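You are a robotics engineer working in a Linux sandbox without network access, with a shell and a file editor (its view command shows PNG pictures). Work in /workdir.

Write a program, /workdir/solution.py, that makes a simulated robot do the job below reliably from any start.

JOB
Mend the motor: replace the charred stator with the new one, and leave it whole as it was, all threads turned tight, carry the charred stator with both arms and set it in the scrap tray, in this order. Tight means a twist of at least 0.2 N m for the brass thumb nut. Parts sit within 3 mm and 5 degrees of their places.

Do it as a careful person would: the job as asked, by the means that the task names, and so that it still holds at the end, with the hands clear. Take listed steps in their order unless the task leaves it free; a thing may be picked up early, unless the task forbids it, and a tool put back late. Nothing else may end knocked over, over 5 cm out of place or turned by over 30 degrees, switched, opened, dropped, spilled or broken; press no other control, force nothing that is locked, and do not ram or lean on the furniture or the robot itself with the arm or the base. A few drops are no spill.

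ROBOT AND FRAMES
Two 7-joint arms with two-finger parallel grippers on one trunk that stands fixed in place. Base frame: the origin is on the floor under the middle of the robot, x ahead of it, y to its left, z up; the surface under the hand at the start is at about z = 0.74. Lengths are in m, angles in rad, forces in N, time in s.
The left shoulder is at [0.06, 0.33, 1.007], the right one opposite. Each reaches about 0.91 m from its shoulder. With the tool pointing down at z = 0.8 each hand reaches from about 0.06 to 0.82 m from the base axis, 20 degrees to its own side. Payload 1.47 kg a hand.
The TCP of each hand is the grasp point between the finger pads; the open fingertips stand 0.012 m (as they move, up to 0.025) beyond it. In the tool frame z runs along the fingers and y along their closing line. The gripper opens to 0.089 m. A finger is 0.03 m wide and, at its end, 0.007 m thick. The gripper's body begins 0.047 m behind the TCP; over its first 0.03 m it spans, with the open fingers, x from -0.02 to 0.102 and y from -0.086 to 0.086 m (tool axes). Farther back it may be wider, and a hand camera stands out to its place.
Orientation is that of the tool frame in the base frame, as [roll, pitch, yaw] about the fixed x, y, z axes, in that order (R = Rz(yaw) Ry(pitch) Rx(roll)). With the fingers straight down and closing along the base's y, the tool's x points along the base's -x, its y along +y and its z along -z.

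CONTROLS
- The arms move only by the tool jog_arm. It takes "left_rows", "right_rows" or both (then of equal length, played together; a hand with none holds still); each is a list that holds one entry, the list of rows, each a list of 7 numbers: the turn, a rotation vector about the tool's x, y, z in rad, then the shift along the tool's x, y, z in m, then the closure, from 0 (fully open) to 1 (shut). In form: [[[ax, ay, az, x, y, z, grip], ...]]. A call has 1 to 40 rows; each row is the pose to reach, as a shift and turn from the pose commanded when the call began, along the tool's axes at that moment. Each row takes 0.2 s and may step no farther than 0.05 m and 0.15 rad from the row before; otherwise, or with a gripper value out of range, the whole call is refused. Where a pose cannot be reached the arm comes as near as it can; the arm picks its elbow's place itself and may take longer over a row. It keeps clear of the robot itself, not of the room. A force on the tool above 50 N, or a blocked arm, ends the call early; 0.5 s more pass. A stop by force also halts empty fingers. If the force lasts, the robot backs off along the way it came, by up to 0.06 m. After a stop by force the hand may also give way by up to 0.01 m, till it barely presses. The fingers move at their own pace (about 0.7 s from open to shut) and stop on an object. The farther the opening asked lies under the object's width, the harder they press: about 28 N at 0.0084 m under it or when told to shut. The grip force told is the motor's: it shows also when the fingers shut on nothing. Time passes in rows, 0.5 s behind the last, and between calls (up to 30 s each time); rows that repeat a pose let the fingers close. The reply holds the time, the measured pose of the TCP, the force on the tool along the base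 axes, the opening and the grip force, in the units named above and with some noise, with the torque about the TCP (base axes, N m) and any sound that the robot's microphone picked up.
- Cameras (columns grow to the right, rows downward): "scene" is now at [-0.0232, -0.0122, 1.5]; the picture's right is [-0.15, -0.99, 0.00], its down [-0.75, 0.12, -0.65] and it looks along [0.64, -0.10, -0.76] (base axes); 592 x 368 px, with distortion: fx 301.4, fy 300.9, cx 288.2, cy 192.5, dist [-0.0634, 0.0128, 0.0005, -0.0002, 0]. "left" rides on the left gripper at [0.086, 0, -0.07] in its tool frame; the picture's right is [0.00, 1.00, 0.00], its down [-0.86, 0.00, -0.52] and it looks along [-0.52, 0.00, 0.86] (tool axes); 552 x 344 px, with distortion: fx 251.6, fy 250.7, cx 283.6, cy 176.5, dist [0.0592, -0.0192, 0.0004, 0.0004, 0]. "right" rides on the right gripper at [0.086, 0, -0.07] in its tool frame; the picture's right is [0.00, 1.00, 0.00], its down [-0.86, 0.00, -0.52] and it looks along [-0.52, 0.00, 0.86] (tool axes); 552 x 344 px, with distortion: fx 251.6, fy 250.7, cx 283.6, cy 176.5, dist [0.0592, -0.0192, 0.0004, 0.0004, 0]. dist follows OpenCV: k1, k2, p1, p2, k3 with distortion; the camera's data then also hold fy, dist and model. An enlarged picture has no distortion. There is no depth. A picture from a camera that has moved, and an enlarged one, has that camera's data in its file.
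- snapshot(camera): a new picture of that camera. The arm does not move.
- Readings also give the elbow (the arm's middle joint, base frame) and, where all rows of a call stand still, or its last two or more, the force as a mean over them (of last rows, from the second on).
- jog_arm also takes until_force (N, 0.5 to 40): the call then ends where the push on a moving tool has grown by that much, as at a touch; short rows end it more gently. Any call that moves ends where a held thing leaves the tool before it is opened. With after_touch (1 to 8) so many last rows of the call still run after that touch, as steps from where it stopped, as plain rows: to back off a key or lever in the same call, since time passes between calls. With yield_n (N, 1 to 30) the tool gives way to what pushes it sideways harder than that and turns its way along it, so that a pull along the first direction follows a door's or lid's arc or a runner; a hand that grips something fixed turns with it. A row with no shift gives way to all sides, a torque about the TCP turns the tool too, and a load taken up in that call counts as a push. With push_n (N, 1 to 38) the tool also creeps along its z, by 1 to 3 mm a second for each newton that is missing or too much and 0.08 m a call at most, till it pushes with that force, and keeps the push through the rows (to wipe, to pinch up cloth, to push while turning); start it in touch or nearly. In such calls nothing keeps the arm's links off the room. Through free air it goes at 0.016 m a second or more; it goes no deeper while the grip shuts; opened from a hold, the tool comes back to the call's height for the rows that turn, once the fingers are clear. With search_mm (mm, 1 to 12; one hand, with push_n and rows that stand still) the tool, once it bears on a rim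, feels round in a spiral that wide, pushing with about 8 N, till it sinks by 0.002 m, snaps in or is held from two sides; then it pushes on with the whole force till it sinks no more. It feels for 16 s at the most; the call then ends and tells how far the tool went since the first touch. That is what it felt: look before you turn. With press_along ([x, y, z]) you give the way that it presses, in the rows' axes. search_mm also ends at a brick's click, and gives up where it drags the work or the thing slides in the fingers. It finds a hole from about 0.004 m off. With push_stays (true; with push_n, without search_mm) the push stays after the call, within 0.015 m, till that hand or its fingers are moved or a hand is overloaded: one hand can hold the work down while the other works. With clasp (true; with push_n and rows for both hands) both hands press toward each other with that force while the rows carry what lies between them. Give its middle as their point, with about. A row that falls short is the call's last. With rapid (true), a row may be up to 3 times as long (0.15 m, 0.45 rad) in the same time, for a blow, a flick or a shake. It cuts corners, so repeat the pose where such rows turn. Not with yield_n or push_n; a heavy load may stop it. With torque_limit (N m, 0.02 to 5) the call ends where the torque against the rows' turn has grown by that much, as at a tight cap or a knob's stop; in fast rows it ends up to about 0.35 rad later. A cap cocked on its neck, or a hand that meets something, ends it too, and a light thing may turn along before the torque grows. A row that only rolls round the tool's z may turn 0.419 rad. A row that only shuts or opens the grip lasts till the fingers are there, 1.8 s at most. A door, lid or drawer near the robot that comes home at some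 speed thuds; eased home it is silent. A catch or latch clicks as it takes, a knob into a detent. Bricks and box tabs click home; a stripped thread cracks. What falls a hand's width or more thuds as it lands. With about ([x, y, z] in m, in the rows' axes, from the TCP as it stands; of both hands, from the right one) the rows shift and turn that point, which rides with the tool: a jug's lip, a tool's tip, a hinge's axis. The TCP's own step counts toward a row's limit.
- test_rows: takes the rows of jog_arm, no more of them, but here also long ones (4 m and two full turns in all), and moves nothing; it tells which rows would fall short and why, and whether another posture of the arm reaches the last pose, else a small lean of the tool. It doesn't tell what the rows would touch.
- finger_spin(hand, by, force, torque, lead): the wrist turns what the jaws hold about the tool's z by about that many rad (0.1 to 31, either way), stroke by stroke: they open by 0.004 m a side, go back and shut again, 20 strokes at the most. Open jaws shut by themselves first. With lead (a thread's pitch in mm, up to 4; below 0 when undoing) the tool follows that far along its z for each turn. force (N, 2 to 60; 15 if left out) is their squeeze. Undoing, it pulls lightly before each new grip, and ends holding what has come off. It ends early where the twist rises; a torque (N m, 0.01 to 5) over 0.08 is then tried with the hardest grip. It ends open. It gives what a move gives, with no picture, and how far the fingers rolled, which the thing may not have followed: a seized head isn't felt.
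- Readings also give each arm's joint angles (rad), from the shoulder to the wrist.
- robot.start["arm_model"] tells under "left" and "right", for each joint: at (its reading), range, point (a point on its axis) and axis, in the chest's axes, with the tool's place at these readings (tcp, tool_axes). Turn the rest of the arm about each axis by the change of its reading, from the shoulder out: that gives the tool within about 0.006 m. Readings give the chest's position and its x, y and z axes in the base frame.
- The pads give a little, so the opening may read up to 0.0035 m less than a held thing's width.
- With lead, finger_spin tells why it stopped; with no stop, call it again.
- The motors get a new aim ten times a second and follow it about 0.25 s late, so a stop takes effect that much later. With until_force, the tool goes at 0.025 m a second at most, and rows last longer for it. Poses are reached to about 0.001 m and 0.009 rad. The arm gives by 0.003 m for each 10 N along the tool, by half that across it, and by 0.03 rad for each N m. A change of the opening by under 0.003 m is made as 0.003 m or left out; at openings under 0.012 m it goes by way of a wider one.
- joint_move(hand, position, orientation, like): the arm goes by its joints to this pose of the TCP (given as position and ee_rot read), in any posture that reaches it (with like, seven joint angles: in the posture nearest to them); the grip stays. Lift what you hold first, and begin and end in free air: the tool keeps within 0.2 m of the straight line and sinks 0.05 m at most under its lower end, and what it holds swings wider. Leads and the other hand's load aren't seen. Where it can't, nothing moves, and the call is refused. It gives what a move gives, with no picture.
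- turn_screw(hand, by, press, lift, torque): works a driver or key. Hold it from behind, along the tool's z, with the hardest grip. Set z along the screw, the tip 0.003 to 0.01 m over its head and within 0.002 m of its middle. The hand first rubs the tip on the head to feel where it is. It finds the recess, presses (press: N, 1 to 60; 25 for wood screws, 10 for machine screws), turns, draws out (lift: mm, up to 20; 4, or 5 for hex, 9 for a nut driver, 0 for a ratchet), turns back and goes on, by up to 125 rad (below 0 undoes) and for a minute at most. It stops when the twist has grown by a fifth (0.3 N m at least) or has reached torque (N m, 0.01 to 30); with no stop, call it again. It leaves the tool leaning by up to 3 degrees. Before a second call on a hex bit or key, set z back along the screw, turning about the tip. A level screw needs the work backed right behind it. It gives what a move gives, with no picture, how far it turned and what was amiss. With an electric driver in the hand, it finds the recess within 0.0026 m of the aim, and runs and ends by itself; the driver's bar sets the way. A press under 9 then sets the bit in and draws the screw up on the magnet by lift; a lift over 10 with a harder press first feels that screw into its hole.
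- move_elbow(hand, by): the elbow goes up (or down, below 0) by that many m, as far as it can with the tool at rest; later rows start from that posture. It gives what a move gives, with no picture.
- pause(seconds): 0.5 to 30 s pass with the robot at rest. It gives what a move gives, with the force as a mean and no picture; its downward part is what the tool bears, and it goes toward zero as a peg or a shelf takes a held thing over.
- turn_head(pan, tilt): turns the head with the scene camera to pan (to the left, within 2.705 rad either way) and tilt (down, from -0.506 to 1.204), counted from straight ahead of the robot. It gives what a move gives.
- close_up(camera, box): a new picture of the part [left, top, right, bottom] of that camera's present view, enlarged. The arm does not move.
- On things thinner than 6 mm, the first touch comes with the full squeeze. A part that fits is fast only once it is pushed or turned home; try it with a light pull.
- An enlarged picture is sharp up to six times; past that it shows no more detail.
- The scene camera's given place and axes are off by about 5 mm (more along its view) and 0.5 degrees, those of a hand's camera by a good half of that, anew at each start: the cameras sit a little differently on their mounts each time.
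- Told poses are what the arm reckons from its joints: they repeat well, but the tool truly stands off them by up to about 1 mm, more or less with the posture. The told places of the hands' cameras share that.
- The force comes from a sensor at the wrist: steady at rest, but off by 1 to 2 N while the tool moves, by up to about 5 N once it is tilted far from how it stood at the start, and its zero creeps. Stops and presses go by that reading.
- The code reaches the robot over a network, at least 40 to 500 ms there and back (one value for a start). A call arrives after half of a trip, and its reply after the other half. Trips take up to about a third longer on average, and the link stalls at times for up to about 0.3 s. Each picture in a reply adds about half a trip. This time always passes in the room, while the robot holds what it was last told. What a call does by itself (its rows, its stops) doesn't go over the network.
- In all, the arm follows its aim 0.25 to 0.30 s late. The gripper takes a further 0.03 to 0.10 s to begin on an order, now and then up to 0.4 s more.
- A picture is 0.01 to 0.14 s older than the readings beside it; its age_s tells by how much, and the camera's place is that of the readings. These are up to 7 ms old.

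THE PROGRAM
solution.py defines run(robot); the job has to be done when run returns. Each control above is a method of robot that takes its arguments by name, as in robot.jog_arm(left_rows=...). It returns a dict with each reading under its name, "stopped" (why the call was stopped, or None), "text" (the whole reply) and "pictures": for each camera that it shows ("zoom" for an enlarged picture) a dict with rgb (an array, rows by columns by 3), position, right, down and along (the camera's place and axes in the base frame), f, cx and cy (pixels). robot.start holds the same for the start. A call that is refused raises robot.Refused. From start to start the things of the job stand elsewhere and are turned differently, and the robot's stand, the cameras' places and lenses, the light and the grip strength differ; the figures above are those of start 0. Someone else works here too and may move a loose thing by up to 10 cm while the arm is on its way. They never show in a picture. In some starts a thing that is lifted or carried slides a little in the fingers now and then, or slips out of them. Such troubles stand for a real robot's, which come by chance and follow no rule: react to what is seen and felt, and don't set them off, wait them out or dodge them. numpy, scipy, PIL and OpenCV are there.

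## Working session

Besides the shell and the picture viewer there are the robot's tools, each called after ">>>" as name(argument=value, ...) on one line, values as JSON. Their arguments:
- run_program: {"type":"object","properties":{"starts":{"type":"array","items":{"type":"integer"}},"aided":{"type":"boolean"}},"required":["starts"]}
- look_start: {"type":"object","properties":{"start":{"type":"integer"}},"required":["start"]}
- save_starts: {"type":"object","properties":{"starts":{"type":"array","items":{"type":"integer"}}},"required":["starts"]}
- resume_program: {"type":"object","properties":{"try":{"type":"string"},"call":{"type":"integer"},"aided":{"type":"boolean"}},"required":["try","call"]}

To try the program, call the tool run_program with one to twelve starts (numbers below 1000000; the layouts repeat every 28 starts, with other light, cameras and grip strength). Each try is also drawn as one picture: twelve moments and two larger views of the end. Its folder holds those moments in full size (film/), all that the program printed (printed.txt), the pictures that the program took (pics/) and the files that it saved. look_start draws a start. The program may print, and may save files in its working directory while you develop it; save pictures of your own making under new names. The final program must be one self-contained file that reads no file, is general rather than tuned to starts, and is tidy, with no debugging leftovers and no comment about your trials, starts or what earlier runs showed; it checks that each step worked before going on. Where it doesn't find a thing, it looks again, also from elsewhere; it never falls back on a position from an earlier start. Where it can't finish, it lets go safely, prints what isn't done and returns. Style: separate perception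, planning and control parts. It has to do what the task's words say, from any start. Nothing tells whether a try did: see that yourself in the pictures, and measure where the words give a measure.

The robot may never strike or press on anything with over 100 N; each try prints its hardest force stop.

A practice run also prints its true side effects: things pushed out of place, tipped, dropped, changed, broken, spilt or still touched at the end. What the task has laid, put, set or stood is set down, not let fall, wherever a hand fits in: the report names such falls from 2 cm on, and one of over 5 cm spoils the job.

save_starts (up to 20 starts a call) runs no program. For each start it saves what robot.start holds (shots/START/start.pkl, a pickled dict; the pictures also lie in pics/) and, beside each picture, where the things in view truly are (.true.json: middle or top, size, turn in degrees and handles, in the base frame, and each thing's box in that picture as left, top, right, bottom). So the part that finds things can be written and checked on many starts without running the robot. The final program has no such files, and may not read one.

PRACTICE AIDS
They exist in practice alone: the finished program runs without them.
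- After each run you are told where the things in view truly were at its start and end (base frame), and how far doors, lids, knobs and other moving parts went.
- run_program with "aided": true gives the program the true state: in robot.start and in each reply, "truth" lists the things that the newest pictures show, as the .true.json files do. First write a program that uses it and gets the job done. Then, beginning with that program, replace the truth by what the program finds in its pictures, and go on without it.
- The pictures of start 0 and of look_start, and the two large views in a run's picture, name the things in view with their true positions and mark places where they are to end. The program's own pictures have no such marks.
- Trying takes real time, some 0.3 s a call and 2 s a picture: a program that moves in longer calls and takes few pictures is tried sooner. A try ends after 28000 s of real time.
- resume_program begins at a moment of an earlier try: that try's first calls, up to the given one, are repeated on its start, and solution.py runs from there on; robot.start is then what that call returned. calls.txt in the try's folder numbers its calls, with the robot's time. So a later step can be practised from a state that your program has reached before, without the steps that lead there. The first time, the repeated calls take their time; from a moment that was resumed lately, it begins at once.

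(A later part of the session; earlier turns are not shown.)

```bash
cd /workdir && cat src/30_control.py
```

```text
# ------------------------------------------------------------------------------------------------
# Control
# ------------------------------------------------------------------------------------------------

class Slip(Trouble):
    """The fingers do not have the thing as they should have it."""


class Short(Trouble):
    """An arm did not get as far as it was told to go."""


class Arm:
    """One arm: it turns poses into rows, and keeps count of the pose that was last commanded."""

    def __init__(self, rig, hand):
        self.rig, self.hand, self.width = rig, hand, OPEN
        self.mount, self.height_error = np.zeros(6), 0.0  # of its camera, and of the heights that it sees
        self.resting, axes = False, self.axes
        self.command = self.position, axes
        heading = bearing(hand, self.position) + SIDE[hand] * self.read("joint angles")[6]
        heading += wrap(np.arctan2(axes[0, 1], -axes[1, 1]) - heading)
        self.aim = Pose(self.position, heading, np.arcsin(axes[:, 2] @ unit(heading)))
        self.lens = rig.reply["pictures"][hand]
        self.lens_place = (self.lens["position"] - self.position) @ axes
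        self.lens_axes = {name: self.lens[name] @ axes for name in ("right", "down", "along")}

    def read(self, name):
        return np.array(self.rig.reply[f"{self.hand}_{name}"], float)

    @property
    def position(self):
        return self.read("position")

    @property
    def axes(self):
        return Rotation.from_euler("xyz", self.read("ee_rot")).as_matrix()

    @property
    def force(self):
        return self.read("mean force" if f"{self.hand}_mean force" in self.rig.reply else "force")

    def error(self, pose):
        """The shift and the turn from this pose to the measured one."""
        return self.position - pose.position, Rotation.from_matrix(self.axes @ pose.axes.T).as_rotvec()

    def misses(self, pose):
        shift, turn = self.error(pose)
        return np.linalg.norm(shift) > 0.008 or np.linalg.norm(turn) > 0.06

    def rows(self, path, lead):
        """The rows for a path, which is a list of poses with the opening at each. The way to the
        first pose is split into lead rows."""
        origin, axes = self.command
        rows, turn = [], np.zeros(3)
        for pose, width in path:
            short = Rotation.from_matrix(axes.T @ pose.axes).as_rotvec()
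            long = short * (1 - 2 * np.pi / max(np.linalg.norm(short), 1e-6))
            turn = min((short, long), key=lambda option: np.linalg.norm(option - turn))
            rows.append([float(x) for x in (*turn, *((pose.position - origin) @ axes), 1 - width / OPEN)])
        return [[x * k / lead for x in rows[0][:6]] + rows[0][6:] for k in range(1, lead)] + rows

    def arrive(self, path, stopped):
        """Take note of where a call left the arm: at the path's end, or where it was stopped."""
        poses = [self.aim] + [pose for pose, _ in path]
        self.aim, self.width = path[-1]
        if stopped:
            position, axes = self.position, self.axes
            self.aim = min((a.blend(b, share) for a, b in zip(poses, poses[1:]) for share in np.linspace(0, 1, 11)),
                           key=lambda p: np.linalg.norm(p.position - position) + 0.02 * np.linalg.norm(p.axes - axes))
            if "row's line" not in stopped:
                self.aim, self.command = Pose(position, *self.aim.angles), (position, axes)
                return
        self.command = self.aim.position, self.aim.axes

    def line(self, goal, step=0.04, width=None, start=None):
        start = start or self.aim
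        count = int(np.ceil(max(np.linalg.norm(goal.position - start.position) / step,
                                np.abs(goal.angles - start.angles).sum() / 0.13, 1)))
        return [(start.blend(goal, k / count), self.width if width is None else width) for k in range(1, count + 1)]

    def high_way(self, goal):
        """The poses over this one and over the goal between which the hand clears all on the table."""
        height = min(max(self.aim.position[2], goal.position[2]), TRAVEL_Z)
        if apart(self.aim.position, goal.position) > 0.1 or np.abs(goal.angles - self.aim.angles).max() > 0.2 \
                or height < TRAVEL_Z - 0.04:
            height = TRAVEL_Z
        return [pose.shifted(max(height - pose.position[2], 0) * UP) for pose in (self.aim, goal)]

    def route(self, goal, width=None, way=None):
        """A path to the goal along this way, or else along the high one."""
        way, path = way or self.high_way(goal), []
        for start, end in zip([self.aim] + way, way + [goal]):
            if np.any(start.position != end.position) or end is goal or np.any(start.angles != end.angles):
                path += self.line(end, 0.03, width, start)
        return [(within_reach(self.hand, pose), opening) for pose, opening in path]

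    def go(self, goal, width=None, way=None):
        path = self.route(goal, width, way)
        self.rig.play({self: path + path[-1:]})

    def travel(self, goal, width=None, plain=False, way=None):
        """Go to a pose. If the arm falls short, or ends up twisted where it should be plain, it is
        straightened and goes again."""
        if self.resting:
            self.straighten()
        try:
            self.go(goal, width, way)
            joints = self.read("joint angles")
            if not plain or (abs(joints[2]) < 1.6 and abs(joints[4]) < 2.2):
                return
        except Short:
            pass
        self.straighten()
        self.go(goal, width)

    def straighten(self):
        """Undo the twist that the arm's joints gather as they go. At this pose the upper arm stands
        upright, so the joints can turn against each other while the tool stays where it is."""
        robot, pose = self.rig.robot, Pose([0.53, 0.33 * SIDE[self.hand], 1.0], 0.0)
        self.resting = False
        with suppress(Short):
            self.go(pose)
        if self.misses(pose) or np.abs(self.read("joint angles")[::2]).max() > 0.7:
            robot.move_elbow(hand=self.hand, by=0.3)
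            self.rig.reply = robot.joint_move(hand=self.hand, position=pose.position.tolist(),
                                              orientation=[np.pi, 0.0, 0.0], like=[0, 0, 0, 2.0, 0, 1.2, 0])
            self.aim, self.command = pose, (pose.position, pose.axes)

    def trim(self, shift, turn):
        """Count part of an error as an error of the command, which the next rows then make good."""
        self.command = (self.command[0] + 0.6 * np.clip(shift, -0.004, 0.004),
                        Rotation.from_rotvec(0.6 * np.clip(turn, -0.02, 0.02)).as_matrix() @ self.command[1])

    def view(self, point=None, radius=None):
        """A new view of the hand's camera, enlarged round the point if one is given."""
        if point is not None:
            lens = dict(self.lens, position=self.position + self.axes @ self.lens_place,
                        **{name: self.axes @ axis for name, axis in self.lens_axes.items()})
            view, size = View(lens, self.mount), np.array(lens["rgb"].shape[1::-1])
            half = size / 2 * max(2 * radius / view.pixel_size(point) / size[1], 1 / 5)
            if half[1] < 0.4 * size[1]:
                middle = np.clip(view.project(point), half, size - half)
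                box = [int(x) for x in (*(middle - half), *(middle + half))]
                return View(self.rig.robot.close_up(camera=self.hand, box=box)["pictures"]["zoom"], self.mount)
        return View(self.rig.picture(self.hand), self.mount)


class Rig:
    """The robot with its two arms."""

    def __init__(self, robot):
        self.robot, self.reply, self.astray = robot, robot.start, False
        self.arms = {hand: Arm(self, hand) for hand in SIDE}

    def picture(self, camera):
        return self.robot.snapshot(camera=camera)["pictures"][camera]

    def play(self, paths, **options):
        """Play the arms' paths together; true if they ended at a touch that was asked for."""
        length = max(len(path) for path in paths.values())
        paths = {arm: path + path[-1:] * (length - len(path)) for arm, path in paths.items()}
        for first in range(0, length, 37):
            parts = {arm: path[first:first + 37] for arm, path in paths.items()}
            rows = {f"{arm.hand}_rows": [arm.rows(part, 4 if self.astray else 1)] for arm, part in parts.items()}
            self.reply = self.robot.jog_arm(**rows, **options)
            stopped = self.reply["stopped"]
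            short = "out of reach" in self.reply["text"] and any(arm.misses(part[-1][0]) for arm, part in parts.items())
            for arm, part in parts.items():
                arm.arrive(part, stopped or ("out of reach" if short else None))
            touched = bool(stopped) and "asked" in stopped
            self.astray = not touched and bool(stopped or short)
            if touched:
                return True
            if stopped:
                raise (Slip if "left the tool" in stopped else Trouble)(stopped.split(";")[0])
            if short:
                raise Short("an arm does not reach its place")
        return False

    def stand(self, arms, rows=1):
        self.play({arm: [(arm.aim, arm.width)] * rows for arm in arms})

    def settle(self, arms):
        """Correct the commands till the free arms stand where they are meant to."""
        for _ in range(3):
            errors = {arm: arm.error(arm.aim) for arm in arms}
            if all(np.abs(shift).max() < 0.0004 and np.abs(turn).max() < 0.005 for shift, turn in errors.values()):
                return
            for arm in arms:
                arm.trim(*errors[arm])
            self.stand(arms)
        if any(arm.misses(arm.aim) for arm in arms):
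            raise Short("an arm does not come to its place")

    def withdraw(self, *hands):
        """Bring these hands back beside the trunk, where they are out of the way and out of sight."""
        arms = [self.arms[hand] for hand in hands if not self.arms[hand].resting]
        goals = {arm: Pose([0.27, 0.39 * SIDE[arm.hand], 1.02], np.clip(arm.aim.angles[0], -2.0, 2.0)) for arm in arms}
        try:
            if arms:
                self.play({arm: arm.route(goals[arm], OPEN) for arm in arms})
        except Short:
            for arm in arms:
                arm.travel(goals[arm], OPEN)
        for arm in arms:
            arm.resting = True

    def use(self, hand):
        """This hand's arm, with the other one out of its way."""
        self.withdraw(other_hand(hand))
        return self.arms[hand]


class Hold:
    """A thing in one hand or in both. It is steered by its top and by its heading."""

    def __init__(self, rig, grip, top, heading):
        self.rig, self.top, self.heading = rig, np.array(top), heading
        self.pinches = {rig.arms[pinch.hand]: pinch for pinch in grip}
        self.origin, self.peak_z = (grip, self.top, heading), self.top[2]
        self.tare, self.weight, self.shut, self.taken = np.zeros(3), 0.0, False, False

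    @property
    def hand(self):
        return next(iter(self.pinches)).hand

    @property
    def force(self):
        return sum(arm.force for arm in self.pinches) - self.tare

    def _width(self, arm):
        return 0.0 if self.shut else self.pinches[arm].opening

    def _follow(self, places, **options):
        """Move through places, each a top and a heading; true if a touch ended the move."""
        paths = {arm: [(pinch.pose(*place), self._width(arm)) for place in places]
                 for arm, pinch in self.pinches.items()}
        try:
            return self.rig.play(paths, **options)
        finally:
            self._take_note()

    def _take_note(self):
        arm, pinch = next(iter(self.pinches.items()))
        self.heading = arm.aim.angles[0] - pinch.turn
        self.top = np.mean([arm.aim.position - pinch.pose(np.zeros(3), self.heading).position
                            for arm, pinch in self.pinches.items()], 0)
        self.peak_z = max(self.peak_z, self.top[2])

    def move(self, top=None, heading=None, step=0.01, turn=0.135, **options):
        top, heading = self.top if top is None else top, self.heading if heading is None else heading
        count = int(np.ceil(max(np.linalg.norm(top - self.top) / step, abs(heading - self.heading) / turn, 1)))
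        return self._follow([(self.top + k / count * (top - self.top), self.heading + k / count * (heading - self.heading))
                             for k in range(1, count + 1)], **options)

    def jaws(self, shut):
        self.shut = shut
        self._follow([(self.top, self.heading)])

    @property
    def error(self):
        """How far the thing stands from where it is meant to, by the arms' own reckoning."""
        return np.mean([arm.error(arm.aim)[0] for arm in self.pinches], 0)

    def trim(self):
        """Correct the commands for the next move; two hands on one thing get the same correction."""
        shift = self.error
        for arm in self.pinches:
            arm.trim(shift, arm.error(arm.aim)[1] if len(self.pinches) == 1 else np.zeros(3))

    @property
    def grips(self):
        """For each hand, whether its opening says that the thing is between the fingers."""
        return [self.shut and abs(arm.read("gripper_width") - pinch.width) < 0.0045 for arm, pinch in self.pinches.items()]

    def check(self):
        if not all(self.grips):
            raise Slip("the fingers have not got hold of it")

    def _approach(self):
        """Bring the open fingers to a little way before the thing; gives the poses at the thing."""
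        poses = {arm: pinch.pose(self.top, self.heading) for arm, pinch in self.pinches.items()}
        for arm in sorted(poses, key=lambda a: a.aim.position[0], reverse=True):
            arm.travel(poses[arm].backed(0.06), self._width(arm), plain=True)
        self.rig.settle(list(poses))
        return poses

    def drag(self, goal):
        """Press the fingertips on the thing's top and draw it to the goal."""
        z = self.top[2]
        self._approach()
        self._take_note()
        if not self.lower(z + 0.008, 3.0, 0.004) and self.lower(z - 0.008, 5.0):
            self._follow([(self.top, self.heading)] * 5, push_n=6)
            self.move(at_height(goal, self.top[2]), step=0.004, push_n=6)

    def take(self):
        """Come in along the fingers, feeling for anything in the way, and shut them."""
        poses = self._approach()
        if self.rig.play({arm: arm.line(pose, 0.005) for arm, pose in poses.items()}, until_force=5):
            if any(np.linalg.norm(arm.position - pose.position) > 0.004 for arm, pose in poses.items()):
                raise Slip("something is in the fingers' way")
        self.rig.settle(list(poses))
        self.rig.stand(poses, 3)
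        self.tare = self.tare + self.force
        self.jaws(True)
        self.check()
        self.taken = True

    def release(self):
        """Open the fingers and draw them back along their own axis."""
        self.shut = False
        with suppress(Slip):
            self.rig.play({arm: [(arm.aim, self._width(arm))] * 2 for arm in self.pinches})
        self.rig.play({arm: arm.line(arm.aim.backed(0.06), 0.012, self._width(arm)) for arm in self.pinches})

    def weigh(self):
        self.rig.stand(self.pinches, 3)
        self.weight = -self.force[2]
        return self.weight

    def lift(self, z, weight=0.0):
        """Raise the thing straight up to this height; a heavy one is weighed as soon as it is off."""
        self.move(self.top + 0.012 * UP, step=0.002)
        if weight and not 0.8 * weight - 1 < self.weigh() < 1.2 * weight + 3:
            raise Slip("the hands do not bear its weight")
        self.move(at_height(self.top, z), step=0.006)
        self.check()

    def carry(self, top, heading, grip=(), posts=None):
        """Bring the thing there. Two hands go up to that height and straight across; one hand goes
        low among the posts if they are given. With another grip the hand takes on that grip's lean."""
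        self.pinches.update({self.rig.arms[pinch.hand]: pinch for pinch in grip})
        if len(self.pinches) > 1:
            if top[2] > self.top[2] + 0.001:
                self.move(at_height(self.top, top[2]), step=0.004)
            self.move(top, heading, step=0.012, turn=0.05)
            self.weigh()
        else:
            (arm, pinch), = self.pinches.items()
            goal = pinch.pose(top, heading)
            try:
                arm.travel(goal, plain=True, way=None if posts is None else low_way(arm.aim, goal, posts))
            finally:
                self._take_note()
        self.check()

    def lower(self, z, force=2.5, step=0.0012):
        """Go straight down toward this height; true if the thing touched before it got there. Two
        hands pass the load back and forth, so they go step by step and feel the sum of their forces."""
        if len(self.pinches) == 1:
            return self.move(at_height(self.top, z), step=step, until_force=force)
        while self.top[2] > z + 0.0001:
            self.move(at_height(self.top, max(self.top[2] - max(step, 0.0015), z)))
            if self.weight + self.force[2] > 0.7 * force:
                return True
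        return False

    def set_down(self, z, slack=0.022):
        """Lower the thing till it stands, which should be with its top near this height."""
        touched = self.lower(z + 0.012, 3.0, 0.004) or self.lower(z - 0.012, 3.0, 0.0015)
        if not touched or self.top[2] > z + slack:
            raise Slip("it does not stand where it should")

    def gauge(self, z):
        """Touch down beside the hole, where the thing stops with its top at this height, to learn
        how far it has slid down in the fingers."""
        middle = at_height(self.top, z + 0.007)
        self.move(self.top + 0.003 * unit(self.heading + np.pi / 2))
        if (self.lower(z + 0.004, 2.0, 0.002) or self.lower(z - 0.004, 2.0)) and self.top[2] > z + 0.0015:
            self.pinches = {arm: replace(pinch, depth=pinch.depth + z - self.top[2]) for arm, pinch in self.pinches.items()}
            self._take_note()
        self._follow([(at_height(self.top, middle[2]), self.heading)] * 2 + [(middle, self.heading)])

    def creep(self, z, force=2.5, stages=(0.004, 0.002, 0.0)):
        """Lower the thing to this height in stages, so that the arms' drag is made good on the way."""
        for stage in stages:
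            if z + stage < self.top[2] - 0.0005:
                if self.lower(z + stage, force, 0.003):
                    return True
                self.trim()
        return False

    def feed(self, gate, shifts, force=2.5):
        """Lower the thing past the height at which it could catch. If it does, try it shifted: the
        way in which a chamfer pushed it if one did, else by the next of the shifts."""
        middle, places, free = self.top, [self.top + shift for shift in shifts[1:]], self.force
        for count in range(len(shifts) + 8):
            if not (self.creep(gate + 0.002, force, (0.0,) if count else (0.004, 0.002, 0.0))
                    or self.lower(gate - 0.0045, force)) or self.top[2] < gate - 0.0035:
                return
            side = at_height(self.force - free, 0.0)
            if np.linalg.norm(side) > 1.4:
                places.insert(0, self.top + 0.001 * side / np.linalg.norm(side))
            over, place = max(self.top[2], gate) + 0.004, places.pop(0) if places else middle
            self._follow([(at_height(point, over), self.heading) for point in (self.top, place)])
            self.check()
            if place is middle:
                break
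            free = self.force
        raise Slip("it does not go in")

    def stroke(self, heading, z, **options):
        """Turn a nut to this heading while following it to this height."""
        upright = not any(pinch.lean for pinch in self.pinches.values())
        return self.move(at_height(self.top, z), heading, turn=0.41 if upright or options.get("rapid") else 0.135,
                         **options)

    def regrip(self, pinch, heading, z):
        """Open, turn back to this heading and shut again in this pinch. The side force that the nut
        puts on the fingers tells where its axis is, and the hand gives way to it."""
        force = self.force
        self.jaws(False)
        self._give_way(force - self.force)
        self.pinches[self.rig.arms[pinch.hand]] = pinch
        self.stroke(heading, z)
        force = self.force
        self.jaws(True)
        self.check()
        self._give_way(self.force - force)

    def _give_way(self, force):
        self.top = self.top + 0.00012 * at_height(np.clip(force, -5, 5), 0.0)

    def comes_free(self):
        """Pull lightly; if the thing holds fast, go back."""
        top = self.top
        if not self.move(top + 0.0055 * UP, step=0.001, until_force=4):
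            return True
        self.move(top)
        return False

    def twist(self, heading):
        """Turn on to this heading in small steps; gives the greatest twist that the nut took."""
        (arm, pinch), = self.pinches.items()
        twists = []
        for angle in np.linspace(self.heading, heading, int(abs(heading - self.heading) / 0.055))[1:]:
            self.move(heading=angle)
            twists.append((arm.read("moment") + np.cross(arm.position - self.top, self.force))[2])
        return np.convolve(twists, [0.5, 0.5], "valid").max()
```

```bash
cd /workdir && sed -n 1,300p src/40_job.py
```

```text
# ------------------------------------------------------------------------------------------------
# The job
# ------------------------------------------------------------------------------------------------

class Job:
    """The steps of the job. Each looks for its things anew, does its work and checks the outcome."""

    def __init__(self, robot):
        self.rig, self.bench, self.hold, self.held = Rig(robot), None, None, None
        self.tray_shift, self.block, self.failed_picks, self.doubts = np.zeros(3), None, [], []

    def steps(self):
        return ([("find the things", self.survey), ("make room", self.make_room)]
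                + [(f"take off nut {k + 1}", lambda k=k: self.take_off_nut(k)) for k in range(3)]
                + [("take off the cover", self.take_off_cover), ("take off the bearing", self.take_off_bearing),
                   ("take out the charred stator", self.take_out_stator), ("fit the new stator", self.fit_stator),
                   ("fit the bearing", self.fit_bearing), ("fit the cover", self.fit_cover)]
                + [(f"fit and tighten nut {k + 1}", lambda k=k: self.fit_nut(k)) for k in range(3)]
                + [("set the charred stator in the tray", self.scrap), ("put things back", self.put_back)])

    def attempt(self, step):
        """Run a step; where a thing slips or an arm falls short, clear the hands and begin again."""
        for tries_left in range(7, -1, -1):
            try:
                return step()
            except (Slip, Short) as trouble:
                if not tries_left:
                    raise
                print(f"Trying again, as {trouble}.")
                self.give_back()

    # Looking

    def stereo(self, arm, rings, guess, span, rival=None):
        """The thing's place from two enlarged views from above, or None."""
        rays, target = [], guess
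        for aside in (-0.04, 0.04):
            arm.travel(look_pose(arm.hand, target, aside=aside), OPEN)
            view = arm.view(guess, span + max(ring[0] for ring in rings) + 0.003)
            guess = find_rings(view, rings, guess, span, rival=rival)
            if guess is None:
                return None
            rays.append((view.position, guess))
        place = at_height(np.mean([point for _, point in rays], 0), crossing(rays)[2] - arm.height_error)
        return place if abs(place[2] - target[2]) < 0.025 else None

    def wide_views(self, arm, guess):
        """Views of all round the guess, each from another side, for as long as they are asked for."""
        for rise, aside in ((0.04, 0.0), (0.06, 0.07), (0.06, -0.07), (0.1, 0.0)):
            arm.travel(look_pose(arm.hand, guess, rise, aside), OPEN)
            yield arm.view()

    def find(self, hand, rings, guess, rough=None, others=(), near=True):
        """The thing's place. If it is not near the guess, wider views search for its rough shape."""
        arm = self.rig.use(hand)
        place = self.stereo(arm, rings, guess, 0.014) if near else None
        if place is not None:
            return place
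        for view in self.wide_views(arm, guess):
            seen = find_rings(view, rough or rings, guess, SEARCH, others)
            place = None if seen is None else self.stereo(arm, rings, seen, 0.014)
            if place is not None:
                return place
        raise Trouble("a part is nowhere to be seen")

    def find_motor(self, hand, empty=False):
        """The top of the motor's shaft, or of its rim if it is empty."""
        bench = self.bench
        rings, rough, z = (HOUSING, HOUSING, RIM_Z) if empty else (SHAFT_END, MOTOR, SHAFT_Z)
        place = self.find(hand, rings, at_height(bench.motor, z), rough)
        if apart(place, bench.motor) > 0.006:
            arm = self.rig.arms[hand]
            arm.travel(look_pose(hand, place))
            nuts = not bench.off
            bench.yaw += wrap(find_triad(arm.view(), NUT if nuts else STUD, at_height(place, NUT_Z if nuts else STUD_Z))
                              - bench.yaw, THIRD)
        bench.motor = at_height(place, SHAFT_Z)
        return place

    def find_on_circle(self, hand, rings, index, z, slack=0.004):
        """The top of a nut or stud of the motor."""
        for _ in range(3):
            guess = triad(self.bench.motor, self.bench.yaw, z)[index]
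            place = self.stereo(self.rig.use(hand), rings, guess, 0.007)
            if place is not None and -0.004 < place[2] - z < slack:
                return at_height(place, z)
            self.find_motor(hand)
        raise Trouble("a stud is not where it should be")

    def find_stator(self, name, near=True):
        """The top of a stator that stands on the table, on its block or in the tray."""
        guess = self.bench.stators[name]
        place = self.find(nearer_hand(guess), SHAFT_END, guess, STATOR, [self.bench.motor], near)
        z = min((guess[2], STAND_Z), key=lambda height: abs(place[2] - height))
        self.bench.stators[name] = at_height(place, z)
        return self.bench.stators[name]

    def find_cover(self):
        self.bench.cover = at_height(self.find("left", COVER, self.bench.cover), self.bench.cover[2])
        return self.bench.cover

    def find_part(self, hand, name):
        """A loose nut or the bearing. One that fell or was moved may lie on the motor, and a nut may
        stand on its head or lie on its side."""
        arm, bench = self.rig.use(hand), self.bench
        guess, height = bench.parked[name], height_of(name)
        kinds = [(BEARING, None, UP)] if name == "bearing" else [(NUT, UPTURNED_NUT, UP), (UPTURNED_NUT, NUT, -UP)]
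        others = [top for other, top in bench.parked.items() if other != name]
        others += [top for top in bench.studs() if top[2] > STUD_Z] + [bench.motor] * (name != "bearing")

        def standing(seen, rings, rival, axis):
            top = None if seen is None else self.stereo(arm, rings, seen, 0.014, rival)
            if top is not None and all(apart(top, other) > 0.015 for other in others):
                foot, ground = top - height * UP, bench.ground(top)
                if -0.007 < foot[2] - ground < (0.007 if ground == TABLE_Z else 0.016):
                    return Part(at_height(foot, ground) if foot[2] < ground + 0.004 else foot, axis)

        def lying(seen):
            if seen is not None and abs(bench.ground(seen.foot) - seen.foot[2]) < 0.012:
                foot = at_height(seen.foot, bench.ground(seen.foot))
                arm.travel(look_pose(hand, foot))
                return find_lying_nut(arm.view(foot + HEAD_RADIUS * UP, 0.04), foot, 0.012)

        def looks():
            yield standing(at_height(guess, bench.ground(guess) + height), *kinds[0])
            for middle in search_places(guess, bench.motor):
                arm.travel(look_pose(hand, middle, 0.04), OPEN)
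                view = arm.view()
                for z in (TABLE_Z, bench.ground(bench.motor) - 0.003):
                    for kind in kinds:
                        yield standing(find_rings(view, kind[0], at_height(middle, z + height), SEARCH, others), *kind)
                    if name != "bearing":
                        yield lying(find_lying_nut(view, at_height(middle, z), SEARCH, others))

        part = next(filter(None, looks()), None)
        if part is None:
            raise Trouble("a loose part is nowhere to be seen")
        bench.parked[name] = part.foot + height * UP
        return part

    def find_tray(self):
        arm, guess = self.rig.use("left"), self.bench.tray
        for aside in (0.0, 0.0, 0.06, -0.06, 0.0):
            arm.travel(look_pose("left", guess.middle, 0.06, aside), OPEN)
            tray = find_tray(arm.view(), guess, 0.125, 0.5)
            if tray is not None and apart(tray.middle, guess.middle) < 0.02:
                self.bench.tray = tray
                return tray
            guess = tray or guess
        raise Trouble("the tray is nowhere to be seen")

    # Handling

    def take(self, grip, top, heading, name=None):
        """Take hold of a thing. A loose small part is named, so that it can be sought if it falls."""
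        if len(grip) == 1:
            self.rig.use(grip[0].hand)
        self.hold, self.held = Hold(self.rig, grip, top, heading), name
        self.hold.take()
        self.bench.parked.pop(name, None)
        return self.hold

    def came_off(self, name):
        self.held = name
        self.bench.off.add(name)

    def went_on(self):
        self.bench.off.remove(self.held)
        self.held = None

    def carry(self, top, heading, grip=()):
        self.hold.carry(top, heading, grip, None if self.held is None else self.bench.posts())

    def release(self):
        hold, self.hold = self.hold, None
        if hold.taken and self.held is not None:
            self.bench.parked[self.held] = at_height(hold.top, TABLE_Z + height_of(self.held))
        hold.release()

    def let_down(self):
        """Lower what is held onto whatever lies under it, and let go."""
        for _ in range(3):
            with suppress(Slip, Short):
                if self.hold.taken and any(self.hold.grips):
                    self.hold.lower(self.hold.top[2] - 0.22, 3.0, 0.0025)
                break
        self.release()

    def give_back(self):
        """Clear the hands: a small part goes on the table, a large one back where it came from."""
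        hold = self.hold
        if hold is None:
            return
        grip, top, heading = hold.origin
        with suppress(Slip, Short):
            if hold.taken and all(hold.grips) and hold.peak_z > top[2] + 0.01:
                if self.held is not None:
                    return self.park(*hold.pinches.values())
                if apart(hold.top, top) > 0.005:
                    self.carry(at_height(top, hold.peak_z), heading, grip)
        if self.hold is not None:
            self.let_down()

    def pinch_for(self, name):
        """The pinch that carries a nut or the bearing from the motor and back."""
        if name != "bearing":
            return replace(plan_strokes(self.bench.studs()[name])[0], depth=CARRY_DEPTH)
        pinch = replace(BEARING_PINCH, hand=nearer_hand(self.bench.motor))
        return leaning(pinch, [at_height(self.bench.motor, BEARING_OFF_Z)])

    def park(self, pinch, axis=UP):
        """Set the small part that is held on a free spot of the table, with the hand in this pinch."""
        spot, heading = self.bench.plan_park(pinch, axis, self.hold.heading, self.pinch_for(self.held))
        top = pinch.low_over(spot)
        self.carry(top + 0.035 * UP, heading, (pinch,))
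        self.hold.set_down(top[2], 0.04)
        self.release()

    def ready(self, name):
        """Find a loose part, and see to it that it stands upright where its pinch can take it."""
        bench, pinch = self.bench, self.pinch_for(name)
        for count in range(7):
            part = self.find_part(pinch.hand, name)
            if part.upright and (count > 3 or bench.is_handy(bench.parked[name], pinch)):
                return
            pick = plan_pick(name, part, bench.posts(bench.parked[name]), self.failed_picks)
            self.failed_picks.append(pick)
            self.take((pick.pinch,), part.foot, pick.heading, name)
            self.failed_picks.clear()
            self.park(pick.after, pick.axis)
        raise Trouble("a loose part does not stay upright")

    def fetch(self, name):
        """Take a loose part in the pinch that fits it on the motor."""
        self.ready(name)
        pinch, top = self.pinch_for(name), self.bench.parked[name]
        return self.take((pinch,), top, free_heading(pinch, [top], self.bench.posts(top))[0], name)

    def seat(self, rings, z):
        """Push the held part the last way home and let go. If it stopped short of its seat it may
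        only have slid in the fingers, so then its height is looked at."""
        hold = self.hold
        with suppress(Slip):
            hold.feed(z + 0.0075, spiral(0.0008, 1), 4.0)
        home = False
        with suppress(Slip):
            home = hold.lower(z - 0.004, 4.0) and hold.top[2] < z + 0.003 and all(hold.grips)
        self.release()
        if not home and self.find(hold.hand, rings, at_height(hold.top, z))[2] > z + 0.0035:
            raise Trouble("it does not go home")

    def move_stator(self, top, goal, height):
        """Lift a stator with both hands and bring it over the goal at this height."""
        grip, first, last = plan_carry(top, goal, height, self.bench.posts(top, goal))
        hold = self.take(grip, top, first)
        hold.lift(height, STATOR_WEIGHT)
        hold.carry(at_height(goal, height), last)
        return hold

    def slide_tray(self, shift, order, slack):
        """Slide the tray by its near wall and by its left wall, each square to that wall."""
        goal = self.bench.tray.middle + shift
        for axis in 2 * order:
            tray = self.bench.tray
            way = (goal - tray.middle) @ tray.axes[axis] * tray.axes[axis]
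            if np.linalg.norm(way) > slack:
                wall = at_height(tray.middle + (TRAY_HALF - TRAY_WALL / 2) * tray.axes[axis] * (2 * axis - 1), TRAY_RIM_Z)
                heading = tray.yaw + (1 - axis) * np.pi / 2
                pinch = leaning(WALL_PINCH, [wall, wall + way], [heading])
                self.take((pinch,), wall, heading).move(wall + way, step=0.004)
                self.release()
                self.tray_shift = self.tray_shift + self.find_tray().middle - tray.middle
        if apart(self.bench.tray.middle, goal) > 2 * slack:
            raise Trouble("the tray does not slide to its place")

    # The steps

    def survey(self):
        """Find the things with the head's camera, then true the hands' cameras on the motor."""
        self.rig.withdraw(*SIDE)
        for pan, tilt in ((-0.08, 0.86), (0.15, 0.8), (-0.3, 0.8), (0.0, 1.0)):
            self.rig.reply = self.rig.robot.turn_head(pan=pan, tilt=tilt)
            survey = Survey(View(self.rig.picture("scene")))
            motor, tray = survey.motor(), survey.tray()
            stator = None if motor is None or tray is None else survey.stator([motor, tray.middle])
            if stator is not None:
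                break
        else:
            raise Trouble("the motor, the new stator and the tray are not all to be seen")
        self.bench = Bench(at_height(motor, SHAFT_Z), at_height(stator, STAND_Z + BLOCK_LIFT), tray, survey.front_edge(motor))
        self.true_camera("right", near=False)
        self.find_stator("new", near=False)
        self.true_camera("left")
        self.find_tray()

    def true_camera(self, hand, near=True):
        arm, bench = self.rig.use(hand), self.bench
        for rolls in ((0.0, 1.4, 0.7, -0.7, -1.4), (0.3, 1.0, 1.7, -0.4, -1.1, -1.8)):
```

```bash
cd /workdir && sed -n 300,600p src/40_job.py; cat dev/hooks.py
```

```text
        for rolls in ((0.0, 1.4, 0.7, -0.7, -1.4), (0.3, 1.0, 1.7, -0.4, -1.1, -1.8)):
            shaft = self.find(hand, SHAFT_END, bench.motor, MOTOR, near=near)
            arm.travel(look_pose(hand, shaft))
            yaw = find_triad(arm.view(), NUT, at_height(shaft, NUT_Z))
            pictures = []
            for roll in rolls:
                arm.travel(calibration_pose(hand, shaft, roll))
                pictures.append(self.rig.picture(hand))
            fit = fit_mount(pictures, at_height(shaft, SHAFT_Z), yaw)
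            if fit is not None:
                arm.mount, bench.motor, bench.yaw = fit
                bench.front = bench.motor[0] - bench.depth
                arm.height_error = self.find(hand, SHAFT_END, bench.motor, MOTOR)[2] - SHAFT_Z
                return
        raise Trouble("the motor's nuts are not all to be seen")

    def make_room(self):
        """Bring the tray in reach of both hands, and keep spots free for the two stators."""
        legs, self.bench.kept["charred"] = self.bench.plan_tray()
        self.slide_tray(legs @ self.bench.tray.axes, (0, 1), 0.006)
        self.bench.kept["new"] = self.bench.plan_stage()

    def take_off_nut(self, index):
        if index not in self.bench.off:
            self.unscrew(index)
            self.park(self.pinch_for(index))
        self.ready(index)

    def unscrew(self, index):
        pinch, first, last = plan_strokes(self.bench.studs()[index])
        hold = self.take((pinch,), self.find_on_circle(pinch.hand, NUT, index, NUT_Z, 0.01), first)
        for turned in np.arange(last - first, 2 * THREAD_TURN, last - first):
            hold.stroke(last, NUT_Z + LEAD * min(turned, THREAD_TURN))
            if turned > THREAD_TURN - 2 and hold.comes_free():
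                break
            hold.regrip(replace(pinch, depth=CARRY_DEPTH) if turned > THREAD_TURN - 7 else pinch, first, hold.top[2])
        else:
            raise Trouble("the nut does not come off")
        self.bench.note_stud(hold.top)
        self.came_off(index)
        hold.move(at_height(hold.top, STUD_Z + NUT_HEIGHT + 0.008), step=0.003)

    def cover_pinch(self):
        return leaning(COVER_PINCH, [at_height(p, COVER_OFF_Z) for p in (self.bench.motor, self.bench.tray.middle)])

    def take_off_cover(self):
        """The empty tray serves as the cover's resting place."""
        bench = self.bench
        if "cover" not in bench.off:
            rest = at_height(self.find_tray().middle, TRAY_FLOOR_Z + COVER_HEIGHT)
            hub = at_height(self.find_motor("left"), HUB_Z)
            hold = self.take((self.cover_pinch(),), hub, bearing("left", hub))
            hold.lift(COVER_OFF_Z, COVER_WEIGHT)
            self.carry(rest + 0.055 * UP, bearing("left", rest))
            hold.set_down(rest[2])
            bench.cover = rest
            bench.off.add("cover")
            self.release()
        self.find_cover()

    def take_off_bearing(self):
        pinch = self.pinch_for("bearing")
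        if "bearing" not in self.bench.off:
            top = at_height(self.find_motor(pinch.hand), BEARING_Z)
            self.take((pinch,), top, bearing(pinch.hand, top)).lift(BEARING_OFF_Z)
            self.came_off("bearing")
            self.park(pinch)
        self.ready("bearing")

    def take_out_stator(self):
        bench = self.bench
        if "charred" not in bench.stators:
            for name in list(bench.parked):
                self.ready(name)
            hold = self.move_stator(at_height(self.find_motor("right"), SHAFT_Z), bench.kept["charred"], OVER_MOTOR_Z)
            hold.set_down(STAND_Z)
            bench.stators["charred"] = bench.kept["charred"]
            self.release()

    def stage_stator(self):
        """The new stator's place. One hand cannot lift it, so where the left one does not reach it,
        the right one first draws it nearer, block and all."""
        for _ in range(4):
            top = self.find_stator("new")
            spot = self.bench.plan_stage()
            if spot is top:
                return top
            ahead = bearing("right", top)
            heading = ahead + wrap(direction(top, spot) + np.pi / 2 - ahead, np.pi)
            hold = self.take((leaning(SHAFT_PINCH, [top, spot], [heading]),), top, heading)
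            self.block = top if self.block is None else self.block
            hold.move(hold.top + 0.005 * UP, step=0.002)
            hold.move(spot + 0.005 * UP + 0.004 * unit(direction(top, spot)), step=0.004)
            hold.move(spot, step=0.002)
            self.release()
            self.bench.stators["new"] = self.bench.kept["new"] = spot
        raise Trouble("the new stator cannot be brought in reach of both hands")

    def fit_stator(self):
        bench = self.bench
        if "new" in bench.stators:
            seat = at_height(self.find_motor("right", empty=True), SHAFT_Z)
            hold = self.move_stator(self.stage_stator(), seat, OVER_MOTOR_Z)
            hold.feed(SHAFT_Z + 0.026, spiral(0.002, 2), 3.0)
            hold.feed(SHAFT_Z + 0.016, spiral(0.0012, 3), 3.0)
            bench.kept["new"] = bench.stators.pop("new")
            self.seat(SHAFT_END, SHAFT_Z)

    def fit_bearing(self):
        if "bearing" in self.bench.off:
            hand = self.pinch_for("bearing").hand
            shaft = self.find_motor(hand)
            hold = self.fetch("bearing")
            self.carry(at_height(shaft, BEARING_OFF_Z), bearing(hand, shaft))
            hold.feed(SHAFT_Z + BEARING_HEIGHT, spiral(0.0009, 3), 2.0)
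            self.went_on()
            self.seat(BEARING, BEARING_Z)

    def turn_of_cover(self, view, hub):
        """By how much the held cover has to turn to bring its holes over the studs."""
        flange, yaw = hub + (FLANGE_Z - HUB_Z) * UP, self.bench.yaw
        yaw += wrap(find_triad(view, HOLE, flange) - yaw, THIRD)
        yaw = triad_yaw(flange, yaw, [find_rings(view, HOLE, hole, 0.003) for hole in triad(flange, yaw, flange[2])])
        if yaw is None or abs(yaw - self.bench.yaw) > 0.3:
            raise Slip("the cover's holes are not where they should be")
        return self.bench.yaw - yaw

    def fit_cover(self):
        arm, bench = self.rig.use("left"), self.bench
        if "cover" not in bench.off:
            return
        shaft = self.find_motor("left")
        arm.travel(look_pose("left", shaft))
        studs = [find_rings(arm.view(stud, 0.012), STUD, stud, 0.005) for stud in triad(shaft, bench.yaw, STUD_Z)]
        yaw = triad_yaw(shaft, bench.yaw, studs)
        bench.yaw = bench.yaw if yaw is None else yaw

        hub = self.find_cover()
        turn = bench.yaw - find_triad(arm.view(), HOLE, hub + (FLANGE_Z - HUB_Z) * UP)
        ahead, there = bearing("left", shaft), bearing("left", hub)
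        hold = self.take((self.cover_pinch(),), hub, there + wrap(ahead - turn - there, THIRD))
        hold.lift(TRAY_RIM_Z + COVER_HEIGHT + 0.01, COVER_WEIGHT)
        self.carry(at_height(shaft, COVER_OFF_Z), ahead)

        view = arm.view()
        hub = find_rings(view, COVER, hold.top + hold.error, 0.008)
        if hub is None:
            raise Slip("the cover does not sit in the hand as it should")
        slack = hub - hold.top - hold.error
        hold.move(at_height(shaft - slack, COVER_OFF_Z), hold.heading + self.turn_of_cover(view, hub))
        hold.feed(SHAFT_Z + HUB_Z - BEARING_Z, spiral(0.0013, 2))
        middle, gate = hold.top, HUB_Z + STUD_Z - RIM_Z
        for shift in spiral(0.0008, 1) + spiral(0.0012, 1)[1:]:
            hold.move(at_height(middle + shift, hold.top[2]))
            if not (hold.creep(gate + 0.002) or hold.lower(gate - 0.005)) or hold.top[2] < gate - 0.004:
                break
            hold.move(at_height(hold.top, max(hold.top[2], gate) + 0.008), step=0.003)
            hold.move(heading=hold.heading + self.turn_of_cover(arm.view(), hold.top + hold.error + slack))
        else:
            raise Slip("the cover does not go over the studs")
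        bench.cover = None
        bench.off.remove("cover")
        self.seat(COVER, HUB_Z)

    def start_nut(self, index, heading):
        """Bring a loose nut onto its stud, down to where the thread begins."""
        stud = self.find_on_circle(self.pinch_for(index).hand, STUD, index, STUD_Z)
        hold = self.fetch(index)
        self.carry(at_height(stud, NUT_OFF_Z), heading)
        hold.gauge(STUD_Z + NUT_HEIGHT)
        hold.feed(STUD_Z + NUT_HEIGHT, spiral(0.0011, 3), 2.0)
        hold.lower(NUT_Z + 0.003)
        self.went_on()

    def fit_nut(self, index):
        pinch, last, first = plan_strokes(self.bench.studs()[index])
        middle = (first + last) / 2
        if index in self.bench.off:
            self.start_nut(index, middle)
        else:
            self.take((pinch,), self.find_on_circle(pinch.hand, NUT, index, NUT_Z, 0.01), middle)
        hold, turned, caught = self.hold, 0.0, False
        hold.regrip(pinch, min(first, middle + 0.85), NUT_LOOSE_Z)
        hold.stroke(max(last, middle - 0.85), NUT_LOOSE_Z - 0.0015)
        for _ in range(int(2.5 * THREAD_TURN / (first - last))):
            hold.regrip(pinch, first, NUT_Z + LEAD * max(THREAD_TURN - turned, 0))
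            turned += first - last
            hold.stroke(last, NUT_Z + LEAD * max(THREAD_TURN - turned, 0))
            if not caught and turned > 8:
                caught = not hold.comes_free()
                if not caught:
                    hold.lower(NUT_Z + 0.003, 4.0)
                    turned = 0.0
            if turned > THREAD_TURN + 1:
                break
        twist = 0.0
        for _ in range(6):
            for _ in range(2):
                hold.regrip(pinch, min(first, middle + 0.85), NUT_Z)
                hold.stroke(max(last, middle - 0.85), NUT_Z, rapid=True)
            hold.regrip(pinch, middle + 0.5, NUT_Z)
            twist = max(twist, hold.twist(middle - 0.5))
            if twist > 1.2 * TIGHT:
                break
        self.bench.note_stud(hold.top)
        self.release()
        if twist < TIGHT:
            self.doubts.append(f"nut {index + 1} took a twist of no more than {twist:.2f} N m")

    def scrap(self):
        bench = self.bench
        if self.find_tray().distance(self.find_stator("charred")) > 0:
            legs, _ = bench.plan_tray()
            self.slide_tray(legs @ bench.tray.axes, (0, 1), 0.006)
            place = scrap_place(bench.tray)
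            self.move_stator(bench.stators["charred"], place, OVER_TRAY_Z).set_down(SCRAP_Z)
            bench.stators["charred"] = place
            self.release()
        if self.find_tray().distance(self.find_stator("charred")) > 0:
            raise Trouble("the charred stator is not in the tray")

    def put_back(self):
        """Slide the tray and the block back to where they stood, and clear the hands."""
        if np.linalg.norm(self.tray_shift) > FREE_SHIFT:
            self.slide_tray(-self.tray_shift, (1, 0), 0.018)
        if self.block is not None:
            self.slide_block(at_height(self.bench.kept["new"], BLOCK_Z), at_height(self.block, BLOCK_Z))
        self.rig.withdraw(*SIDE)

    def slide_block(self, block, home):
        """The block is too wide to grip: two parted fingertips rest on it and draw it along."""
        for _ in range(4):
            if apart(block, home) < FREE_SHIFT:
                return
            block = at_height(self.find("right", BLOCK, block), BLOCK_Z)
            heading, _ = free_heading(BLOCK_PINCH, [block, home], self.bench.posts(block))
            self.hold, self.held = Hold(self.rig, (BLOCK_PINCH,), block, heading), None
            self.hold.drag(home)
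            self.release()
            block = self.find("right", BLOCK, home)
        raise Trouble("the block does not slide back")

    def let_go(self):
        """Set down what is held on whatever lies under it, and clear the hands."""
        if self.hold is not None:
            self.let_down()
        self.rig.withdraw(*SIDE)


def run(robot):
    job = Job(robot)
    steps = job.steps()
    for index, (name, step) in enumerate(steps):
        try:
            job.attempt(step)
        except (Trouble, robot.Refused) as trouble:
            print(f"Could not {name}: {trouble}.")
            print("Not done: " + ", ".join(name for name, _ in steps[index:]) + ".")
            try:
                job.let_go()
            except (Trouble, robot.Refused) as trouble:
                print(f"Could not clear the hands: {trouble}.")
            return
    if job.doubts:
        print("Not done as it should be: " + "; ".join(job.doubts) + ".")
    else:
        print("The motor is mended and the charred stator is in the scrap tray.")

# ---- development hooks (not part of the final program) ----
import time, traceback, sys, pickle
class _Log:
    f=None; n=0; job=None; truth={}; last={}
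def _v(v,k=1000,d=1): return ' '.join(f'{x*k:.{d}f}' for x in np.ravel(v))
def log(*a):
    if _Log.f is None: _Log.f=open('log.txt','w')
    t=_Log.job.rig.reply.get('t',0) if _Log.job else 0
    print(f'[{_Log.n} t{t:.0f}]',*a,file=_Log.f,flush=True)
def _J(): return ' / '.join(_v(a.read('joint angles'),1,1) for a in _Log.job.rig.arms.values()) if _Log.job else ''
class _Robot:
    def __init__(s,r): s._r=r; s.start=r.start; s.Refused=r.Refused
    def __getattr__(s,name):
        fn=getattr(s._r,name)
        def call(**kw):
            out=fn(**kw); _Log.n+=1
            if out.get('truth'):
                if out.get('pictures'): _Log.truth=out['truth']
                h=_Log.job.hold if _Log.job else None
                for t in out['truth']:
                    c=t.get('centre')
                    if c is None: continue
                    L=_Log.last.setdefault(t['name'],[]); c=np.array(c)
                    if h is not None and apart(h.top,c)<(0.13 if 'tray' in t['name'] else 0.02) and not t.get('tilt',0)>8: L.append(c); continue
                    if len(L)>=(3 if 'nut' in t['name'] else 2 if 'block' in t['name'] else 1) and min(np.linalg.norm(o-c) for o in L)>0.006:
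                        log('JUMP',name,t['name'][:16],_v(min(L,key=lambda o:np.linalg.norm(o-c)),1000,0),'->',_v(c,1000,0),'tilt',t.get('tilt')); L.append(c)
                    elif not L or min(np.linalg.norm(o-c) for o in L)>0.006: L.append(c)
            if out.get('sound'): log('SOUND',out['sound'])
            if out.get('stopped') and 'asked' not in out['stopped']: log('STOP',out['stopped'])
            odd=[l for l in out.get('text','').split('\n') if 'short' in l or 'out of reach' in l]
            if odd and name=='jog_arm': log('SHORT',[l[:6]+l[l.find(': row'):][:110] for l in odd],' / '.join(_v(out[h+'_joint angles'],1,1) for h in SIDE))
            if name in ('move_elbow','joint_move'): log(name,kw['hand'][0],_v(out[kw['hand']+'_joint angles'],1,1),'at',_v(out[kw['hand']+'_position'],1000,0),f"dt {out['t']-_Log.job.rig.reply['t']:.1f}")
            return out
        return call
def _near(p):
    T=[t for t in _Log.truth if 'centre' in t or 'top' in t]
    if not T or p is None: return ''
    t=min(T,key=lambda t:apart(t.get('centre',t.get('top')),p)); c=t.get('centre',t.get('top'))
    return f"~{t['name'][:9]} d {_v((np.array(p)-c)[:2])} z{c[2]} yaw {t.get('yaw')} tilt {t.get('tilt')}"
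def _state(h):
    return f'top {_v(h.top)} h {h.heading:.2f} F {_v(h.force,1)} '+' '.join(f"{a.hand[0]}: e {_v(a.position-a.aim.position)} F {_v(a.force,1)} w {a.read('gripper_width')*1000:.1f} g {a.read('grip_force'):.0f}" for a in h.pinches)
def _wrap(cls,name,after):
    fn=getattr(cls,name)
    def w(self,*a,**k):
        try: out=fn(self,*a,**k)
        except Trouble as e:
            log(name,'RAISED',repr(e),_state(self) if cls is Hold else ''); raise
        msg=after(self,out,*a,**k)
        if msg: log(name,msg)
        return out
    setattr(cls,name,w)
_KN={v:k for k,v in list(globals().items()) if isinstance(v,tuple) and k in 'SHAFT_END UPTURNED_NUT NUT STUD HOLE BEARING COVER HOUSING STATOR MOTOR BLOCK'.split()}
_rs=ring_scores; _SC=[]
def ring_scores(view,rings,grid,step):
    s=_rs(view,rings,grid,step); _SC.append(f'{_KN.get(rings,"?")[:3].lower()}{s.max():.2f}'); return s
def _sc():
    s=' '.join(_SC[-8:]); _SC.clear(); return s
_wrap(Job,'stereo',lambda s,o,arm,rings,guess,span:f"{arm.hand[0]} {_KN.get(rings)} {'None' if o is None else _v(o)+' off '+_v(o-guess)} {_near(o)} | {_sc()}")
_wrap(Job,'find_tray',lambda s,o:f'{_v(o.middle)} {np.degrees(o.yaw):.1f} {_near(o.middle)}')
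_wrap(Job,'true_camera',lambda s,o,hand,**k:f'{hand} mount {_v(s.rig.arms[hand].mount)} motor {_v(s.bench.motor)} yaw {s.bench.yaw:.4f} depth {s.bench.depth:.3f} {_near(s.bench.motor)} | {_sc()}')
_wrap(Hold,'take',lambda s,o:_state(s)+' tare '+_v(s.tare,1)+' lean '+_v([p.lean for p in s.pinches.values()],1,2)+' J '+' / '.join(_v(a.read('joint angles'),1,1) for a in s.pinches))
_wrap(Hold,'lower',lambda s,o,z,*a,**k:f'{z*1000:.1f} {o} '+_state(s))
for _n in ('lift','carry','weigh','twist','comes_free'): _wrap(Hold,_n,lambda s,o,*a,**k:f"{'' if o is None else np.round(float(o),3)} "+_state(s))
_wrap(Hold,'stroke',lambda s,o,*a,**k:s.shut and _state(s)+' M '+_v(next(iter(s.pinches)).read('moment')[2],1,2))
_ty=triad_yaw
def triad_yaw(centre,guess,points):
    o=_ty(centre,guess,points); log('triad',_v(centre),f'{guess:.4f}',o,[None if p is None else f'{wrap(direction(centre,p)-guess,THIRD):.4f} r{apart(p,centre)*1000:.1f}' for p in points],_sc()); return o
_init=Job.__init__; _steps=Job.steps
def _i(self,robot): _init(self,robot); _Log.job=self
Job.__init__=_i
def _s(self):
    def mk(n,f):
        def g():
            log('=====',n)
            f()
            if self.bench: pickle.dump((_Log.n,{k:(v.middle,v.yaw) if isinstance(v,Tray) else v for k,v in vars(self.bench).items()},{h:a.mount for h,a in self.rig.arms.items()},self.tray_shift,self.block),open(f'state_{_Log.n}.pkl','wb'))
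        return n,g
    S=_steps(self)
    return [mk(*x) for x in (globals()['ONLY'](self,S) if 'ONLY' in globals() else S)]
Job.steps=_s
_run=run
def run(robot):
    try: _run(_Robot(robot))
    except Exception as e: log(traceback.format_exc()); print('EXC',repr(e)[:100])
    log('END')
```

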